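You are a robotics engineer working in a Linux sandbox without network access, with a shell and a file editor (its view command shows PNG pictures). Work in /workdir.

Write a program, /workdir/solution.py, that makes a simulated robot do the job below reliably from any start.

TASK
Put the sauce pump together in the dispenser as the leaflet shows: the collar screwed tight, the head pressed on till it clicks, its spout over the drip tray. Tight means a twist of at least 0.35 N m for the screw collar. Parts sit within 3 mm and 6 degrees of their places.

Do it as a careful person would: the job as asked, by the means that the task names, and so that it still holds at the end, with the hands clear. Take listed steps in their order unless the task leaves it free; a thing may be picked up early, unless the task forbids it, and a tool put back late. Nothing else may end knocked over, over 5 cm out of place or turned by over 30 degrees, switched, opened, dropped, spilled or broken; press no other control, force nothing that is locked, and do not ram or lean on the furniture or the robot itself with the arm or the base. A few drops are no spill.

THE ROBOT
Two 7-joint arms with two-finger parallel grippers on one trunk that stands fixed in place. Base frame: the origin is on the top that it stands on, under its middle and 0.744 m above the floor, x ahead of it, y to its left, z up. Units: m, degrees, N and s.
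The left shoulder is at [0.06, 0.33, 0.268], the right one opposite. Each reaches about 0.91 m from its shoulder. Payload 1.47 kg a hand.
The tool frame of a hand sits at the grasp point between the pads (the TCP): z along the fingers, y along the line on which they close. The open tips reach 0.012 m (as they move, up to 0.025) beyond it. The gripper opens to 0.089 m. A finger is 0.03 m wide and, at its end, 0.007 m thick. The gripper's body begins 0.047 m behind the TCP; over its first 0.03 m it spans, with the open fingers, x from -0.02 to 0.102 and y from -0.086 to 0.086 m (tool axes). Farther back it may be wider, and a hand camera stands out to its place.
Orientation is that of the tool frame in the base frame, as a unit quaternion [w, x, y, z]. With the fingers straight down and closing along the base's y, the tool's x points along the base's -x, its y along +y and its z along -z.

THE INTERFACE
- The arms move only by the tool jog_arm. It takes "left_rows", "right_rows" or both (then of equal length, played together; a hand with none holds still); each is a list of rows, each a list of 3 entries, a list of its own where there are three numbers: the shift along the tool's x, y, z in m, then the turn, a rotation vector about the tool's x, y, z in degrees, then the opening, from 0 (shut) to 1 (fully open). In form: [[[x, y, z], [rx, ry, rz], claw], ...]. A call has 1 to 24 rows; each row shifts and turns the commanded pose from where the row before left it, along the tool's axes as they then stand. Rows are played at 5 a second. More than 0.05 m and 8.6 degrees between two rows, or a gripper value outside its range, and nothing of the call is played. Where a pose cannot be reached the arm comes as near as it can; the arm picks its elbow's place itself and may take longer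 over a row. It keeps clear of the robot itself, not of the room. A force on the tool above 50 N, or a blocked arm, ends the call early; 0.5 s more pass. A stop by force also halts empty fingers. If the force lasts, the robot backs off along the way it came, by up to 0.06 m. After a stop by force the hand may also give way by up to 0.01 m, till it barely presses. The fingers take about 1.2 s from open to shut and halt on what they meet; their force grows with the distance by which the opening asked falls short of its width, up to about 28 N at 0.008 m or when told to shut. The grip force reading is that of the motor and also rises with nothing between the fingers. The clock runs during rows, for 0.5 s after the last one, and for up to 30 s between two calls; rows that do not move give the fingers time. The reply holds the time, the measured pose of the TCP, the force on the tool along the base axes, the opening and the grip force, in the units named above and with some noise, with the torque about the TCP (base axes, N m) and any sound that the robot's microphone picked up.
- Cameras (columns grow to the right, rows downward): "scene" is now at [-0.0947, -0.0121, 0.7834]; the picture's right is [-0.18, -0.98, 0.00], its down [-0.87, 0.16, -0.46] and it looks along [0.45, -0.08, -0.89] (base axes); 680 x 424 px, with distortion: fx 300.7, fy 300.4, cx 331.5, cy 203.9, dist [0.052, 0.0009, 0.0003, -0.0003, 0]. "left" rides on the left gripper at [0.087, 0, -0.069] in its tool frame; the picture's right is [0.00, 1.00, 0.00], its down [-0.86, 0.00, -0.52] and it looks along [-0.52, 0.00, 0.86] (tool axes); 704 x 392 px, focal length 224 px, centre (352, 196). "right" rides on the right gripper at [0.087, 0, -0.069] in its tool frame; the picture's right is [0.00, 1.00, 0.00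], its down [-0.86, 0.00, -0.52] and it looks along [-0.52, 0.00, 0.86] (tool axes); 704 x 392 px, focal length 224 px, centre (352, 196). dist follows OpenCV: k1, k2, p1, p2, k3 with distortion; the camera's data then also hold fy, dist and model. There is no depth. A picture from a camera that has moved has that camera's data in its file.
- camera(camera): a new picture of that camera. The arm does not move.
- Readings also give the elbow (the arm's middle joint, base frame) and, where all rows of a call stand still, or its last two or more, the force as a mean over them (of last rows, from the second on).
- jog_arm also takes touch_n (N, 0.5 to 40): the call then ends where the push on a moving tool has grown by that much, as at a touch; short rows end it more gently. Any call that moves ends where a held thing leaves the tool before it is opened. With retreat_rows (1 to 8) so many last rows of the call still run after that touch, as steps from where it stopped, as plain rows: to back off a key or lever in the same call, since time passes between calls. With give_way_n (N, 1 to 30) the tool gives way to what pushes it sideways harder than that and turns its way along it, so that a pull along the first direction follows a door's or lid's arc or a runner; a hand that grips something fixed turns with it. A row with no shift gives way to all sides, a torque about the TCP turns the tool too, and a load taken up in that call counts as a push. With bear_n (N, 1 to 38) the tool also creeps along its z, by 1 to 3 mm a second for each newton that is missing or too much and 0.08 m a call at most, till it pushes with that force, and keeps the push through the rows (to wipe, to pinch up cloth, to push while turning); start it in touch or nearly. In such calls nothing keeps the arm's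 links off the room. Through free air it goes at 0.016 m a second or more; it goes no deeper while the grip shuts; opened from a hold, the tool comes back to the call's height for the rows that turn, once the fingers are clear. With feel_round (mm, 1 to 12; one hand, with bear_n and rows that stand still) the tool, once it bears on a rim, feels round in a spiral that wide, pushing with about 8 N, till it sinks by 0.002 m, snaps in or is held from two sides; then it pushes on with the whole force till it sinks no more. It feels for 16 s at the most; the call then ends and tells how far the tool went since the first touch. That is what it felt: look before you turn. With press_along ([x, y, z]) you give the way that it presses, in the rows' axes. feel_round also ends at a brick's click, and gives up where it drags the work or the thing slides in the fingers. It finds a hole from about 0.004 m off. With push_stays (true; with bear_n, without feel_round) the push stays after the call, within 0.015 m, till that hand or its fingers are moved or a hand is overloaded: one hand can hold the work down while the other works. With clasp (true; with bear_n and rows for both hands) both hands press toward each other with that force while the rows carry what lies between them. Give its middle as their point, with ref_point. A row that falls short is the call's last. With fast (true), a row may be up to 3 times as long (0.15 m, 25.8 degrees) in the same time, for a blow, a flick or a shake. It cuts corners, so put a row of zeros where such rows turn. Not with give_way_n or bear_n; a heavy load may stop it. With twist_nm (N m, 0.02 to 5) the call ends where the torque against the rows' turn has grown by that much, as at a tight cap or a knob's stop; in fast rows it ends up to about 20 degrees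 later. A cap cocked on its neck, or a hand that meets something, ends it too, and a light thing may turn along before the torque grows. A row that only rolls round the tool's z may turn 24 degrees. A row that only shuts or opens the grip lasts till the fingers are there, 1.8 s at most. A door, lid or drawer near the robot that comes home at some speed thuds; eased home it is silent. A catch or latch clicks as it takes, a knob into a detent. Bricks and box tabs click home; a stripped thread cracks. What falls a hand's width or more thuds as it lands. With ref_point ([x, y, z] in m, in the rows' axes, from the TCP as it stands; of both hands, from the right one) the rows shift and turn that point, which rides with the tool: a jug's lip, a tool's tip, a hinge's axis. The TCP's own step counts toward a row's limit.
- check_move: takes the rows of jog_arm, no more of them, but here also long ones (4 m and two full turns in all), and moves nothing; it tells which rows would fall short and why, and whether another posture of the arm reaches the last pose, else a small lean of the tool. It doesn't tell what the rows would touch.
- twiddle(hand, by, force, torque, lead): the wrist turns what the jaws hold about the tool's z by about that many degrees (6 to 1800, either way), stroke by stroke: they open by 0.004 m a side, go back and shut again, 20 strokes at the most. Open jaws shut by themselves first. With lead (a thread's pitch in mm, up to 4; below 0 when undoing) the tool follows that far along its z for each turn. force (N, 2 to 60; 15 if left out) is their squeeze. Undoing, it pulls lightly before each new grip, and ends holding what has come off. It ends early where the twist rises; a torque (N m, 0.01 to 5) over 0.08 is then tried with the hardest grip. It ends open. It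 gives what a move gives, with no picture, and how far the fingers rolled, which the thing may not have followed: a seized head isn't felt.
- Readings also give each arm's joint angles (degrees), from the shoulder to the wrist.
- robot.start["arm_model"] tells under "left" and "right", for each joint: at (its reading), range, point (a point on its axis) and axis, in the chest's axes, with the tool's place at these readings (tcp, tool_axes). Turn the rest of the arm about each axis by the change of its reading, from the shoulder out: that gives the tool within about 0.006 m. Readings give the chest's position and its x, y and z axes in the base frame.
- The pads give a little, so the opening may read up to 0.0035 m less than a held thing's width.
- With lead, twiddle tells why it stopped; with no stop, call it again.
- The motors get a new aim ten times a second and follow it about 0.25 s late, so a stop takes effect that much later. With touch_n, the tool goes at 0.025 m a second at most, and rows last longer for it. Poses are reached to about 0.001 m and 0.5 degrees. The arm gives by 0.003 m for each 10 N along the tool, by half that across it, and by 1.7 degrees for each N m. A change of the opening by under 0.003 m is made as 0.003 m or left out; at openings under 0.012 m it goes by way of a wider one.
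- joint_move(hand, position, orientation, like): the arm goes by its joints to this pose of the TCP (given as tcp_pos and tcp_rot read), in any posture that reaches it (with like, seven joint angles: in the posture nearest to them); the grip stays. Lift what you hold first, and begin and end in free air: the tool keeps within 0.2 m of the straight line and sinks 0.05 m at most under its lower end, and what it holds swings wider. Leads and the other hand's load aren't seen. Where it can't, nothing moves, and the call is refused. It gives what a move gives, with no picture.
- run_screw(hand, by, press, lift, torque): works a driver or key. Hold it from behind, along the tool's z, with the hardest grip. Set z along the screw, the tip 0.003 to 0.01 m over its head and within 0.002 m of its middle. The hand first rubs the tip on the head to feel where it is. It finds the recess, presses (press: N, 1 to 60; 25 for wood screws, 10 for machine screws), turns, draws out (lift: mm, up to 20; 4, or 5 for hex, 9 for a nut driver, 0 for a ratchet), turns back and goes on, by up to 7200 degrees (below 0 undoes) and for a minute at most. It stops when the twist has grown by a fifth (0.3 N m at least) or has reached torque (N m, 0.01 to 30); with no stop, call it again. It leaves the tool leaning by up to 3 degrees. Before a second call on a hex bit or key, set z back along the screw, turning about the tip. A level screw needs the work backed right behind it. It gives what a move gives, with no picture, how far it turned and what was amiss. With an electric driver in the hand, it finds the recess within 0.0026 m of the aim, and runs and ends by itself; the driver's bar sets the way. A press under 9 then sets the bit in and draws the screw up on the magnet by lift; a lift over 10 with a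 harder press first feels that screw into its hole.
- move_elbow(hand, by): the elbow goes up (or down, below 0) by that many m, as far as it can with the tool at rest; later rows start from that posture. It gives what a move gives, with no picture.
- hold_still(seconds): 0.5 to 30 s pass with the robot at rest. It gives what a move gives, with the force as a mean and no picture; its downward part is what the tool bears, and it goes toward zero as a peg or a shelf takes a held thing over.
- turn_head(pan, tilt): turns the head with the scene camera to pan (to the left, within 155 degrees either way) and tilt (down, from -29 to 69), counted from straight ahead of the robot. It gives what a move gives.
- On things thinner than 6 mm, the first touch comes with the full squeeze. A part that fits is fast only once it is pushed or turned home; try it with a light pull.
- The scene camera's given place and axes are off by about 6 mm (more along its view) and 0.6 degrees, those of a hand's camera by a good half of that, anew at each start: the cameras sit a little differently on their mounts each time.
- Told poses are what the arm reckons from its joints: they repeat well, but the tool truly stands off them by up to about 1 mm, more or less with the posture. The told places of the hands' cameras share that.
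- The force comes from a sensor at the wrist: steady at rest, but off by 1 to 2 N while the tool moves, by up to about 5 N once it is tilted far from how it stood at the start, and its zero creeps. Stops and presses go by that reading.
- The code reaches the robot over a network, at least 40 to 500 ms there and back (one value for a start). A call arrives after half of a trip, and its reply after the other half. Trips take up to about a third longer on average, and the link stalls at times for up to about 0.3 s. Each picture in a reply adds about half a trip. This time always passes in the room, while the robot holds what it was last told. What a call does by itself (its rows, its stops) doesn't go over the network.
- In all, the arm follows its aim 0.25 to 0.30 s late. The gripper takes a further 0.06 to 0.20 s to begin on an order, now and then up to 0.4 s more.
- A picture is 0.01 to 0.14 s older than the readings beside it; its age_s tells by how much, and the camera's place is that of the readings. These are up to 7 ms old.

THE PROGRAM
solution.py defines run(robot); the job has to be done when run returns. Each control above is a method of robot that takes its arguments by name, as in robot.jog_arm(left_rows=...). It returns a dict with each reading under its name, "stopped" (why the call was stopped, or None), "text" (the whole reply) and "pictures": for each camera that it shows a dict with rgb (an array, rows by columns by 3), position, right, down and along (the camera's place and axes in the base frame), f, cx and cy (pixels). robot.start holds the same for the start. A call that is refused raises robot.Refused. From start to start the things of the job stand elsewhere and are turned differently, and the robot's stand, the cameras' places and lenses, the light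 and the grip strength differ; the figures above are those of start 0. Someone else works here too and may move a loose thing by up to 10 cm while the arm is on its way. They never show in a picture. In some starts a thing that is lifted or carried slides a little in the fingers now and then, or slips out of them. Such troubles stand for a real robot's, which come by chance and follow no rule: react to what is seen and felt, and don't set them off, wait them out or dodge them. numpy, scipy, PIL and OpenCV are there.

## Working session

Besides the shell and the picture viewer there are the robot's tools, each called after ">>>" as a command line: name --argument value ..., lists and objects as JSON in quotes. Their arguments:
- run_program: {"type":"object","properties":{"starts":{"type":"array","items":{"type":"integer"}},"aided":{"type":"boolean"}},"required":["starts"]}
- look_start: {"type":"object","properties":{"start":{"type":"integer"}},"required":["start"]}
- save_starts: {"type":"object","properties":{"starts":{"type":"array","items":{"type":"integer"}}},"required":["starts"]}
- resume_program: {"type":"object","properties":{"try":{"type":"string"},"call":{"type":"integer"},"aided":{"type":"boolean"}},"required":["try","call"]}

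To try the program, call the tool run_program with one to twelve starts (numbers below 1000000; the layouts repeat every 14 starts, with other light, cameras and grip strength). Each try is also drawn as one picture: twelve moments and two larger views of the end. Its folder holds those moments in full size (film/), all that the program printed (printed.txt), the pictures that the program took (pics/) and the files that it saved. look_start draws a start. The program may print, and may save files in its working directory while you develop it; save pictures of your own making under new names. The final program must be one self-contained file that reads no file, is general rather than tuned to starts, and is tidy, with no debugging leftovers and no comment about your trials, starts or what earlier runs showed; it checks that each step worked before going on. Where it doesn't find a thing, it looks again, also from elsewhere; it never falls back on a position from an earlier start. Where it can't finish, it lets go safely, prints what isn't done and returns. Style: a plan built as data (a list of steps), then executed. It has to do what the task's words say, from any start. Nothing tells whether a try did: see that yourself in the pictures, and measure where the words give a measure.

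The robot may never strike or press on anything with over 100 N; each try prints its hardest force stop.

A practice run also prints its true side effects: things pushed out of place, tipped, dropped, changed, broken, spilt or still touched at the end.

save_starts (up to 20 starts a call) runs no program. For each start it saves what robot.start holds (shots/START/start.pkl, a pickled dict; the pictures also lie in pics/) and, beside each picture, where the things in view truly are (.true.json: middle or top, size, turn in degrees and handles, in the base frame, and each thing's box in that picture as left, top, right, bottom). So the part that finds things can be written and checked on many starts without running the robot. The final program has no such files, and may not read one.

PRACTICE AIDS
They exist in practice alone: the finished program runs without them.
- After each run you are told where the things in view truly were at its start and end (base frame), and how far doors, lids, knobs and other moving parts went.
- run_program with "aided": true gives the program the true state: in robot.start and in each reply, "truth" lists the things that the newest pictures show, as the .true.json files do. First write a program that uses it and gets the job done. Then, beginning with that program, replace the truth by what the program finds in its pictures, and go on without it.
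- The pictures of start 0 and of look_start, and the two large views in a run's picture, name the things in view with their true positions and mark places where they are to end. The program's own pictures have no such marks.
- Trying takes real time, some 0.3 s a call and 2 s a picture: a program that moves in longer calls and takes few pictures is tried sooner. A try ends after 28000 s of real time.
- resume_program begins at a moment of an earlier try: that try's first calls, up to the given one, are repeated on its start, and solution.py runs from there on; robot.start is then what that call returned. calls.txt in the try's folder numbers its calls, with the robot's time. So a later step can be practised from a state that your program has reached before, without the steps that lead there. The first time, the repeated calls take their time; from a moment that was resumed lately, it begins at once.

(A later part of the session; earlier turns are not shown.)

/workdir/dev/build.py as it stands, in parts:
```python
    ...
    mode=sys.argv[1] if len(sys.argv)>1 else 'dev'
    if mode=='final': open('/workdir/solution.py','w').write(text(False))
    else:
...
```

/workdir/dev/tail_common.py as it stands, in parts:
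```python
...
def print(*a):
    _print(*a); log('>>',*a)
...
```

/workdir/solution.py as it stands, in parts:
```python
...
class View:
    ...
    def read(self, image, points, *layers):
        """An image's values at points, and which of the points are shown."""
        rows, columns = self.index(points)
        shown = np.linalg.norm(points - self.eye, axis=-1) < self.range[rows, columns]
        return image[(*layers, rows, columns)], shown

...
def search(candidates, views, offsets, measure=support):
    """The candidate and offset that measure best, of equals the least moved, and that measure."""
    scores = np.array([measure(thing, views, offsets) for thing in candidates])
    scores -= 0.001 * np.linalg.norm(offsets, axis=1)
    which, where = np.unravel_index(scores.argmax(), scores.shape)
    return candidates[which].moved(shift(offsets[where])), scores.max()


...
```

```bash
cd /workdir && cat src/90_plan.py dev/tail_common.py dev/tail_main.py dev/tail_odd.py; cat dev/lg.sh; ls runs | tail -20
```

```text
# ---------------------------------------------------------------- the steps

GLANCES = (0, -30, 30, -60, 60)
CLEARANCE = 0.1


def find_furniture(rig):
    """Finds the dispenser and the leaflet, turning the head and raising the hands if need be."""
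    pan, tilt = rig.robot.start["head pan, tilt"]
    for glance in GLANCES:
        if glance:
            rig.call("turn_head", pan=float(np.clip(pan + glance, -150, 150)), tilt=tilt)
            for hand in rig.hands:
                hand.rise(float(np.clip(0.5 - hand.pose[2, 3], 0, 0.05)))
        view = rig.overview()
        dispenser, score = find_dispenser(view)
        if score > 0.34:
            room = Room(dispenser, [hand.base for hand in rig.hands])
            room.leaflet, score = find_leaflet(room, view)
            room.stand, _ = find_stand(room, view)
            log("furniture", score, _)  #dbg
            if score > FURNITURE_BELIEF:
                rig.room = room
                return plan_lookouts(rig)
    raise Setback("the dispenser and the leaflet do not both show")


def ready_hand(rig, name):
    """Calibrates the hand's camera, and fits the leaflet to its views."""
    room, hand = rig.room, next(hand for hand in rig.hands if hand.name == name)
    before = room.dispenser, hand.mount.pose
    views = calibrate(hand)
    if support(room.dispenser, views)[0] < 0.4:
        room.dispenser, hand.mount.pose = before
        raise Setback("its views do not agree on the dispenser")
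    rig.ready.append(hand)
    room.views += views
    leaflet, score = refit(room.leaflet, room.views, pallor)
    log("furniture", score)  #dbg
    if score > FURNITURE_BELIEF:
        room.leaflet = leaflet


def place_stand(rig):
    """Looks at the drying stand till a close view shows it well, since its pegs could pass for parts."""
    room = rig.room
    stand, score = likeliest(find_stand(room, view) for view in room.views)
    while score < 1.5 * FURNITURE_BELIEF and len(room.views) < MOST_VIEWS:
        around = [guess.middle + patch(0.1, 0.02) for guess in (room.stand, stand) if guess]
        room.views.append(look_at(rig.ready, np.vstack(around or [room.cells(0.03)]), 1, room.views))
        stand, score = likeliest([(stand, score), find_stand(room, room.views[-1])])
    log("furniture stand", score, len(room.views), stand and fmt(stand.pose), TRUTH.get("drying stand", {}).get("centre"))  #dbg
    if score > FURNITURE_BELIEF:
        room.stand = stand


def find_parts(rig):
    """Looks for all parts; any that do not show now are looked for again when their turn comes."""
    room = rig.room
    survey(rig, set(PARTS) - set(room.loose), room.dispenser.middle, 0.3, room.views)
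    for t in room.loose.values(): log("found", t.shape.name, wrong(t))  #dbg


def fit(rig, part):
    """Puts the part on the pump, unless it is there already, and sees that it is."""
    room, shape = rig.room, part.shape
    lost_here = shape in room.lost and np.hypot(*room.dispenser.local(room.lost[shape])[:2]) < 0.03
    if shape not in room.loose and (shape in room.fitted or lost_here):
        inspect(rig, part)
    if shape not in room.fitted:
        put_in(rig, part)
        inspect(rig, part)
    if shape not in room.fitted:
        raise Setback(f"the {shape.name} does not show on the pump")


def seat(rig, part):
    """Fits the part, and presses it down if it stands too high."""
    room, shape = rig.room, part.shape
    fit(rig, part)
    if shape is not RING and proud(room, part) > LEEWAY:
        press_home(rig, part)
    if shape not in room.fitted or proud(room, part) > LEEWAY:
        raise Setback(f"the {shape.name} is not home")


def screw_on(rig, part):
    """Fits the part and screws it tight."""
    fit(rig, part)
    tighten(rig, part)


def snap_on(rig, part):
    """Fits the part, and presses it down if it has not clicked yet."""
    room, shape = rig.room, part.shape
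    fit(rig, part)
    if not rig.clicked:
        press_home(rig, part)
    if shape not in room.fitted or not (rig.clicked or proud(room, part) <= LEEWAY):
        raise Setback(f"the {shape.name} has not clicked home")


def point_spout(rig):
    room = rig.room
    for _ in range(3):
        if HEAD not in room.fitted:
            snap_on(rig, PARTS[HEAD])
        if abs(heading(room.fitted[HEAD][:3, 0])) < 3.5:
            return
        aim_spout(rig)
        inspect(rig, PARTS[HEAD])
    raise Setback("the spout is not over the drip tray")


def stand_clear(rig):
    """Parks the hands well away from the pump."""
    head = PARTS[HEAD].seated(rig.room)
    for hand in rig.hands:
        hand.keep_off(np.r_[head.middle, CLEARANCE][None])
        if np.linalg.norm(hand.pose[:3, 3] - head.middle) < CLEARANCE:
            raise Setback(f"the {hand.name} hand is still over the pump")


def recover(rig):
    """After a setback, puts what is held back where it came from and lifts the hands."""
    for hand in rig.hands:
        try:
            if hand.load:
                hand.travel(hand.errand.departure)
                set_down(hand, hand.errand.thing.pose)
            hand.back_off()
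        except Setback as setback:
            print(f"Putting it back: {setback}.")
        if hand.load:
            put_down_here(hand)


def put_down_here(hand):
    """Lowers the held part straight down till it rests on something, and lets go of it there."""
    room, thing = hand.rig.room, carried(hand)
    try:
        bring(hand, shift((room.top - thing.corners[:, 2].min()) * Z) @ thing.pose, 0.005, touch_n=TOUCH)
        room.lost[thing.shape] = carried(hand).middle
        let_go(hand)
    except Setback as setback:
        print(f"Putting it down: {setback}.")


@dataclass(frozen=True)
class Step:
    """A piece of the job.  Its action checks its own result and raises Setback if that is wanting."""
    text: str
    action: callable
    arguments: tuple = ()
    attempts: int = 10
    vital: bool = True  # whether the job ends where this step fails


PLAN = [
    Step("find the dispenser", find_furniture, attempts=3),
    Step("calibrate the left hand's camera", ready_hand, ("left",), attempts=3, vital=False),
    Step("calibrate the right hand's camera", ready_hand, ("right",), attempts=3, vital=False),
    Step("find the drying stand", place_stand, attempts=3, vital=False),
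    Step("find the parts", find_parts, attempts=1, vital=False),
    Step("put the barrel into the dispenser's neck", seat, (PARTS[BARREL],)),
    Step("drop the ball into the barrel", fit, (PARTS[BALL],)),
    Step("put the spring into the barrel", fit, (PARTS[SPRING],)),
    Step("push the plunger into the barrel", seat, (PARTS[PLUNGER],)),
    Step("screw the collar tight on the neck", screw_on, (PARTS[COLLAR],)),
    Step("slide the portion ring onto the stem", seat, (PARTS[RING],)),
    Step("press the head on till it clicks", snap_on, (PARTS[HEAD],)),
    Step("point the spout over the drip tray", point_spout),
    Step("take the hands clear", stand_clear),
]


def carry_out(rig, step):
    """Tries a step till it has worked; tells whether it has."""
    for _ in range(step.attempts):
        try:
            step.action(rig, *step.arguments)
            return True
        except Setback as setback:
            print(f"Trying to {step.text}: {setback}.")
            if rig.room:
                recover(rig)
    return False


def run(robot):
    keep_start(robot); TAG[0] = "survey"  #dbg
    rig = Rig(robot)
    for number, step in enumerate(PLAN):
        if not carry_out(rig, step) and step.vital:
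            print("Not done: " + "; ".join(left.text for left in PLAN[number:]) + ".")
            return
        log("DONE", step.text, "t=%.0f" % rig.reply["time"]); keep_state(rig, max(number - 2, min(number, 1)))  #dbg
    print("The pump is put together.")
import pickle, time
np.set_printoptions(precision=4, suppress=True, linewidth=200)
NOMINAL=frame(Rotation.from_matrix(np.array([[0,1,0],[-0.8563,0,-0.5165],[-0.5165,0,0.8563]]).T).as_matrix(),[0.087,0,-0.069])
def fmt(T): return (T[:3,3]*1000).round(1).tolist(),Rotation.from_matrix(T[:3,:3]).as_rotvec(degrees=True).round(2).tolist()
COUNT=[0]; TAG=['']; TRUTH={}
def state(rig):
    r=rig.room
    return dict(dispenser=r.dispenser.pose.copy(),leaflet=r.leaflet and r.leaflet.pose.copy(),stand=r.stand and r.stand.pose.copy(),loose={k.name:t.pose.copy() for k,t in r.loose.items()},fitted={k.name:t.copy() for k,t in r.fitted.items()},mounts={h.name:h.mount.pose.copy() for h in rig.hands},bases=[h.base for h in rig.hands])
def record(hand, view, reply):
    pic=dict(reply['pictures'][hand.name]); pic['png']=cv2.imencode('.png',pic.pop('rgb'))[1]
    for t in reply.get('truth',[]): TRUTH[t['name']]=t
    pickle.dump(dict(pic=pic,hand=hand.name,carrier=view.carrier,balls=view.balls,width=view.width,truth=reply.get('truth'),tag=TAG[0],load=hand.load and (hand.load.shape.name,hand.load.pose.copy()),state=state(hand.rig),time=hand.rig.reply['time']),open('v%03d.pkl'%COUNT[0],'wb'))
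    log('   picture',COUNT[0],hand.name,TAG[0],'t=%.0f'%hand.rig.reply['time'],'cpu=%.0f'%time.process_time())
    COUNT[0]+=1
_print=print
def log(*a):
    with open('log.txt','a') as f: _print(*a,file=f)
def print(*a):
    _print(*a); log('>>',*a)
NAMES={'pump barrel':BARREL,'valve ball':BALL,'pump spring':SPRING,'pump plunger':PLUNGER,'portion ring':RING,'screw collar':COLLAR,'pump head':HEAD}
def wrong(thing, pose=np.eye(4)):
    for n,t in TRUTH.items():
        if NAMES.get(n) is thing.shape:
            c=thing.corners; lo,hi=thing.shape.corners.min(0),thing.shape.corners.max(0); mid=carry(thing.pose,((lo+hi)/2)[None])[0]
            if thing.shape is HEAD: mid=carry(thing.pose,np.array([[.0345,0,.0145]]))[0]
            return 'err',((mid-t['centre'])@pose[:3,:3]*1000).round(1).tolist(),'lean %.1f/%s'%(lean(thing.pose),t['tilt']),'yaw %.0f'%wrap(heading(thing.pose[:3,0])-t['yaw']+90) if thing.shape is HEAD else ''
def begin(robot):
    rig=Rig(robot); view=rig.overview()
    dispenser,s=find_dispenser(view)
    room=rig.room=Room(dispenser,[h.base for h in rig.hands])
    room.leaflet,s=find_leaflet(room,[view]); room.stand,s=find_stand(room,[view])
    plan_lookouts(rig); views=[]; TAG[0]='survey'
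    for h in rig.hands: views+=calibrate(h)
    room.leaflet,a=refit(room.leaflet,views,pallor); room.stand,b=refit(room.stand,views); log('furniture',a,b)
    survey(rig,set(PARTS),room.dispenser.middle,0.3,views)
    for t in room.loose.values(): log('found',t.shape.name,wrong(t))
    return rig
def resumed(robot,d,f='end.pkl',load=None):
    s=int(d.split('start')[-1]); import os
    D=pickle.load(open(f'/workdir/{d}/start.pkl' if os.path.exists(f'/workdir/{d}/start.pkl') else f'/workdir/shots/{s}/start.pkl','rb'))
    class R: pass
    r=R(); r.start=D; rig=Rig(r); rig.robot=robot; rig.call('hold_still',seconds=0.5)
    S=pickle.load(open(f'/workdir/{d}/{f}','rb')); V=S; S=S.get('state',S); B={s.name:s for s in PARTS}
    room=rig.room=Room(Thing(DISPENSER,S['dispenser']),S['bases']); room.leaflet=Thing(LEAFLET,S['leaflet']); room.stand=Thing(STAND,S['stand'])
    room.loose={B[k]:Thing(B[k],v) for k,v in S['loose'].items()}; room.fitted={B[k]:v for k,v in S["fitted"].items()}
    for h in rig.hands:
        h.mount.pose=S['mounts'][h.name]; h.claw=min(1,h.width/FULL_OPENING); h.perch=h.pose[:3,3]
        if V.get('load') and V['hand']==h.name: h.load=Thing(B[V['load'][0]],V['load'][1]); h.claw=0
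    plan_lookouts(rig)
    return rig
def keep_start(robot):
    pickle.dump({**robot.start,'pictures':{k:{a:b for a,b in p.items() if a!='rgb'} for k,p in robot.start['pictures'].items()}},open('start.pkl','wb'))
def keep_state(rig,n):
    pickle.dump(state(rig),open('end.pkl','wb')); pickle.dump(state(rig),open('s%02d.pkl'%n,'wb'))
PROBE=[lambda h:'']
def probe_head(hand):
    r=hand.rig.robot.camera(camera=hand.name)
    return [(t['tilt'],t['centre'][2]) for t in r['truth'] if t['name']=='pump head']
_fd=find_dispenser; N=[0]
def find_dispenser(view):
    N[0]+=1; d,s=_fd(view); log('>> overview',N[0],s,fmt(d.pose))
    return d,s*(N[0]>2)
_cal=calibrate
def calibrate(hand):
    if len(hand.lookouts)<len(hand.other.lookouts): raise Setback('test')
    return _cal(hand)
_tighten=tighten; T=[0]
def tighten(rig,part):
    _tighten(rig,part); T[0]+=1
    if T[0]==1: rig.room.fitted.pop(COLLAR); rig.room.lost[COLLAR]=rig.room.dispenser.middle; raise Setback('test')
_etp=errand_to_pump
def errand_to_pump(rig,part,thing):
    e=_etp(rig,part,thing)
    if e and part.shape is HEAD: e.place=e.place@turn(Z,12)
    return e
for d in "$@"; do echo "== $d"; grep -E "${P:-errand|in hand|fitted|lowered|inspect|stroke|>>|Error}" $d/log.txt | cut -c1-${W:-170}; grep -A12 Traceback $d/printed.txt; done
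033_start154
033_start169
033_start171
033_start173
034_start174
034_start175
034_start176
034_start177
034_start178
034_start179
034_start180
034_start181
034_start182
034_start183
034_start184
034_start187
035_start174
035_start181
036_start185
036_start188
```

```bash
cd /workdir && P='>>|DONE|inspect head|stroke' W=200 bash dev/lg.sh runs/036_start185 runs/036_start188; tail -30 runs/036_start185/log.txt | cut -c1-220; cat runs/036_start185/printed.txt | tail
```

```text
== runs/036_start185
>> overview 1 0.4776116708193406 ([395.5, -213.4, -0.0], [-0.0, -0.0, -126.15])
>> overview 2 0.385341061601092 ([390.1, -206.2, -0.0], [-0.0, 0.0, -126.39])
>> overview 3 0.4697515552405701 ([403.7, -218.4, -0.0], [-0.0, -0.0, -125.98])
DONE find the dispenser t=11
>> Trying to calibrate the left hand's camera: test.
>> Trying to calibrate the left hand's camera: test.
>> Trying to calibrate the left hand's camera: test.
DONE calibrate the left hand's camera t=11
DONE calibrate the right hand's camera t=35
DONE find the drying stand t=35
DONE find the parts t=119
>> Trying to put the barrel into the dispenser's neck: the barrel has slipped out of the fingers.
DONE put the barrel into the dispenser's neck t=186
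DONE drop the ball into the barrel t=220
DONE put the spring into the barrel t=248
DONE push the plunger into the barrel t=287
   stroke right 195.0
>> Trying to screw the collar tight on the neck: test.
   stroke right 195.0
DONE screw the collar tight on the neck t=434
DONE slide the portion ring onto the stem t=468
   inspect head 0.46 ([0.0, -0.0, 1.0], [0.0, 0.0, 12.0]) ('err', [0.1, -0.3, 0.7], 'lean 0.0/0', 'yaw 0')
DONE press the head on till it clicks t=507
   inspect head 0.45 ([-0.0, 0.0, -0.5], [0.0, 0.0, -0.0]) ('err', [-0.2, -0.7, -0.7], 'lean 0.0/0', 'yaw 0')
DONE point the spout over the drip tray t=523
DONE take the hands clear t=526
>> The pump is put together.
== runs/036_start188
>> overview 1 0.5169916535404558 ([334.3, 139.5, -0.1], [-0.0, -0.0, 123.16])
>> overview 2 0.5381329836899299 ([338.8, 137.9, -0.1], [-0.0, -0.0, 123.28])
>> overview 3 0.5239590729513718 ([328.9, 139.2, -0.1], [-0.0, 0.0, 123.02])
DONE find the dispenser t=13
DONE calibrate the left hand's camera t=34
>> Trying to calibrate the right hand's camera: test.
>> Trying to calibrate the right hand's camera: test.
>> Trying to calibrate the right hand's camera: test.
DONE calibrate the right hand's camera t=34
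DONE find the drying stand t=40
DONE find the parts t=58
DONE put the barrel into the dispenser's neck t=113
DONE drop the ball into the barrel t=150
DONE put the spring into the barrel t=239
DONE push the plunger into the barrel t=284
   stroke left 195.0
>> Trying to screw the collar tight on the neck: test.
   stroke left 195.0
DONE screw the collar tight on the neck t=458
DONE slide the portion ring onto the stem t=494
>> Trying to press the head on till it clicks: the head has moved.
   inspect head 0.5 ([-0.0, -0.0, 4.0], [0.0, 0.0, 12.0]) ('err', [-1.3, 0.3, -2.4], 'lean 0.0/0', 'yaw -0')
   inspect head 0.43 ([-0.0, -0.0, 5.5], [0.0, 0.0, 12.0]) ('err', [-0.4, -0.5, -0.6], 'lean 0.0/0', 'yaw -0')
   inspect head 0.43 ([0.5, 0.9, -1.5], [0.0, -0.0, 12.0]) ('err', [0.0, -1.0, -1.6], 'lean 0.0/0', 'yaw -0')
DONE press the head on till it clicks t=585
   inspect head 0.51 ([0.0, 0.0, -1.5], [0.0, 0.0, 0.0]) ('err', [-0.8, 0.6, -1.8], 'lean 0.0/0', 'yaw -0')
DONE point the spout over the drip tray t=607
DONE take the hands clear t=610
>> The pump is put together.
   push [ 0.  0. -2.] -0.0001 of 0.0068 [1.  0.6 1.4] [-0.03  0.01 -0.02] [0.5 0.3] 0.2 None 
   push [ 0.2  0.1 -4. ] -0.0002 of 0.0068 [0.2 0.1 5.6] [-0.01  0.05 -0.02] [0.9 0.5] 0.2 None 
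   push [ 0.  0. -6.] 0.0001 of 0.0068 [-0.1  0.   8.6] [-0.05  0.03 -0.02] [1.6 0.8] 0.2 None 
   push [-0.6 -0.3 -8. ] 0.0005 of 0.0068 [ 0.  -0.3 11.2] [-0.04  0.02 -0.03] [1.7 0.9] 0.4 None 
   push [ -1.1  -0.7 -10. ] 0.001 of 0.0068 [ 0.6 -0.4 13. ] [-0.07 -0.02 -0.02] [1.7 1.1] 0.6 None 
   push [ -1.5  -1.2 -12. ] 0.0016 of 0.0068 [-0.7  0.7 15.9] [ 0.    0.06 -0.01] [1.8 0.6] 0.6 None 
   push [ -2.3  -1.1 -14. ] 0.0021 of 0.0068 [-0.3 -0.5 18.9] [-0.11  0.03 -0.03] [1.6 0.6] 0.9 None 
   push [ -3.   -1.5 -16. ] 0.0024 of 0.0068 [ 0.   0.7 20.5] [-0.02  0.01 -0.01] [1.5 0.5] 1.1 None 
   HEARD snap
   push [ -3.5  -1.4 -18. ] 0.007 of 0.0068 [ 0.5 -0.3 17.6] [-0.08  0.01 -0.02] [0.3 0.3] 0.9 None 
   glide [ -0.   -0.1 -40.5] off [-0.7  0.  -0.3] [0. 0. 0.] F [ 0.1  0.2 -0.1] q [ 20. -20.  -0. 136.  -0.  64. 115.]  
   travel right [ 20. -20.  -0. 134.  -0.  67. 116.] [-0.1 -0.   0.  -0.1  0.   0.1 -0.3] None
   picture 56 right check head t=507 cpu=58
   dispenser [ 0.3 -0.   0.1] [0.3962]
   inspect head 0.46 ([0.0, -0.0, 1.0], [0.0, 0.0, 12.0]) ('err', [0.1, -0.3, 0.7], 'lean 0.0/0', 'yaw 0')
DONE press the head on till it clicks t=507
   travel right [ 20. -20.  -0. 135.  -0.  66. 114.] [ 0.2  0.  -0.1 -0.1 -0.1  0.1  0.1] None
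   picture 57 right over pump t=512 cpu=60
   dispenser [-0.2 -0.2 -0.1] [0.4232]
   glide [ 0.3  0.1 34.6] off [-0.1  0.1  0.1] [-0.   0.  -0.2] F [0.3 0.2 0.2] q [ 19. -18.   0. 139.   0.  60. 114.]  
   glide [ 0.1 -0.1 16.1] off [-0.  -0.2 -1. ] [-0.   0.  -0.2] F [0.  0.4 0.3] q [ 19. -17.   0. 141.   0.  57. 114.]  
   glide [  0.1   0.1 -50.8] off [ 0.3  0.2 -0.3] [0. 0. 0.] F [ 0.   0.2 -0.1] q [ 17. -20.   2. 134.   1.  66. 125.]  
   travel right [ 19. -20.  -0. 134.  -0.  67. 116.] [-1.1  0.1  1.1 -0.2  0.3  0.  -0.4] None
   picture 58 right check head t=523 cpu=60
   dispenser [0.1 0.1 0.2] [0.3973]
   inspect head 0.45 ([-0.0, 0.0, -0.5], [0.0, 0.0, -0.0]) ('err', [-0.2, -0.7, -0.7], 'lean 0.0/0', 'yaw 0')
DONE point the spout over the drip tray t=523
   travel right [ 20. -30.   0. 110.   0. 100. 116.] [-1.3 -0.2  0.9  0.1  0.4 -0.2 -0.2] None
DONE take the hands clear t=526
>> The pump is put together.
Trying to calibrate the left hand's camera: test.
Trying to calibrate the left hand's camera: test.
Trying to calibrate the left hand's camera: test.
Trying to put the barrel into the dispenser's neck: the barrel has slipped out of the fingers.
Trying to screw the collar tight on the neck: test.
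The pump is put together.
```

```bash
cd /workdir && python - <<'E'
import ast,re,collections
src=open('solution.py').read()
t=ast.parse(src)
names=collections.Counter(re.findall(r'[A-Za-z_][A-Za-z_0-9]*',re.sub(r'"""[\s\S]*?"""|#.*','',src)))
defs=set()
for n in ast.walk(t):
    if isinstance(n,(ast.FunctionDef,ast.ClassDef)): defs.add(n.name)
    if isinstance(n,ast.Name) and isinstance(n.ctx,ast.Store): defs.add(n.id)
    if isinstance(n,ast.Attribute) and isinstance(n.ctx,ast.Store): defs.add(n.attr)
    if isinstance(n,ast.arg): defs.add(n.arg)
print('once:',[d for d in defs if names[d]<2])
# unused args / locals per function
for n in ast.walk(t):
    if isinstance(n,ast.FunctionDef):
        loads={m.id for m in ast.walk(n) if isinstance(m,ast.Name) and isinstance(m.ctx,ast.Load)}
        stores={m.id for m in ast.walk(n) if isinstance(m,ast.Name) and isinstance(m.ctx,ast.Store)}|{a.arg for a in n.args.args}
        u=stores-loads-{'_','self'}
        if u: print(n.name,u)
import builtins
loads={m.id for m in ast.walk(t) if isinstance(m,ast.Name) and isinstance(m.ctx,ast.Load)}
imps={a.asname or a.name for n in ast.walk(t) if isinstance(n,(ast.Import,ast.ImportFrom)) for a in n.names}
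print('undefined',loads-defs-imps-set(dir(builtins)))
print('unused imports',imps-loads)
L=src.split('\n')
print(collections.Counter(min(len(l)//5*5,120) for l in L if len(l)>=95))
print([l for l in L if re.search(r'log\(|TAG|TRUTH|PROBE|dbg|pickle|open\(',l) and 'np.log' not in l])
E
```

```text
once: ['on_level']
undefined {'refusal', 'setback'}
unused imports set()
Counter({95: 81, 100: 47, 105: 20, 110: 3})
[]
```

```bash
cd /workdir && cp -r src /tmp/src_ctx8_a && grep -l on_level dev/*.py | head -20; python -c "import black" ; python -c "import autopep8"; python -c "import pyflakes"; awk 'length>100 && !/#dbg$/ {print FILENAME":"FNR":"length}' src/*.py | sed 's/src\///' | tr '\n' ' '
```

```text
dev/sol.py
30_vision.py:34:101 30_vision.py:56:101 30_vision.py:72:108 30_vision.py:92:102 30_vision.py:101:102 30_vision.py:159:105 30_vision.py:195:101 30_vision.py:262:106 40_body.py:115:101 40_body.py:131:104 50_room.py:59:104 50_room.py:69:101 50_room.py:88:103 50_room.py:90:111 50_room.py:93:110 50_room.py:94:112 60_motion.py:17:106 60_motion.py:98:102 60_motion.py:103:102 60_motion.py:165:102 60_motion.py:208:101 60_motion.py:239:102 70_errands.py:51:104 70_errands.py:58:105 70_errands.py:93:107 70_errands.py:112:102 70_errands.py:144:109 70_errands.py:190:101 70_errands.py:192:105 70_errands.py:209:101 70_errands.py:224:108 70_errands.py:241:101 70_errands.py:269:101 70_errands.py:270:103 72_finding.py:42:101 72_finding.py:63:105 72_finding.py:104:105 72_finding.py:141:107 72_finding.py:148:108 75_survey.py:96:109 75_survey.py:98:105 85_pump.py:14:102 85_pump.py:50:104 85_pump.py:80:106 85_pump.py:111:104 85_pump.py:124:103 85_pump.py:130:102 85_pump.py:155:105 85_pump.py:207:101 85_pump.py:259:101 85_pump.py:275:105 90_plan.py:45:105 90_plan.py:50:101 90_plan.py:142:105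 90_plan.py:151:102 Traceback (most recent call last):
  File "<string>", line 1, in <module>
    import black
ModuleNotFoundError: No module named 'black'
Traceback (most recent call last):
  File "<string>", line 1, in <module>
    import autopep8
ModuleNotFoundError: No module named 'autopep8'
Traceback (most recent call last):
  File "<string>", line 1, in <module>
    import pyflakes
ModuleNotFoundError: No module named 'pyflakes'
```

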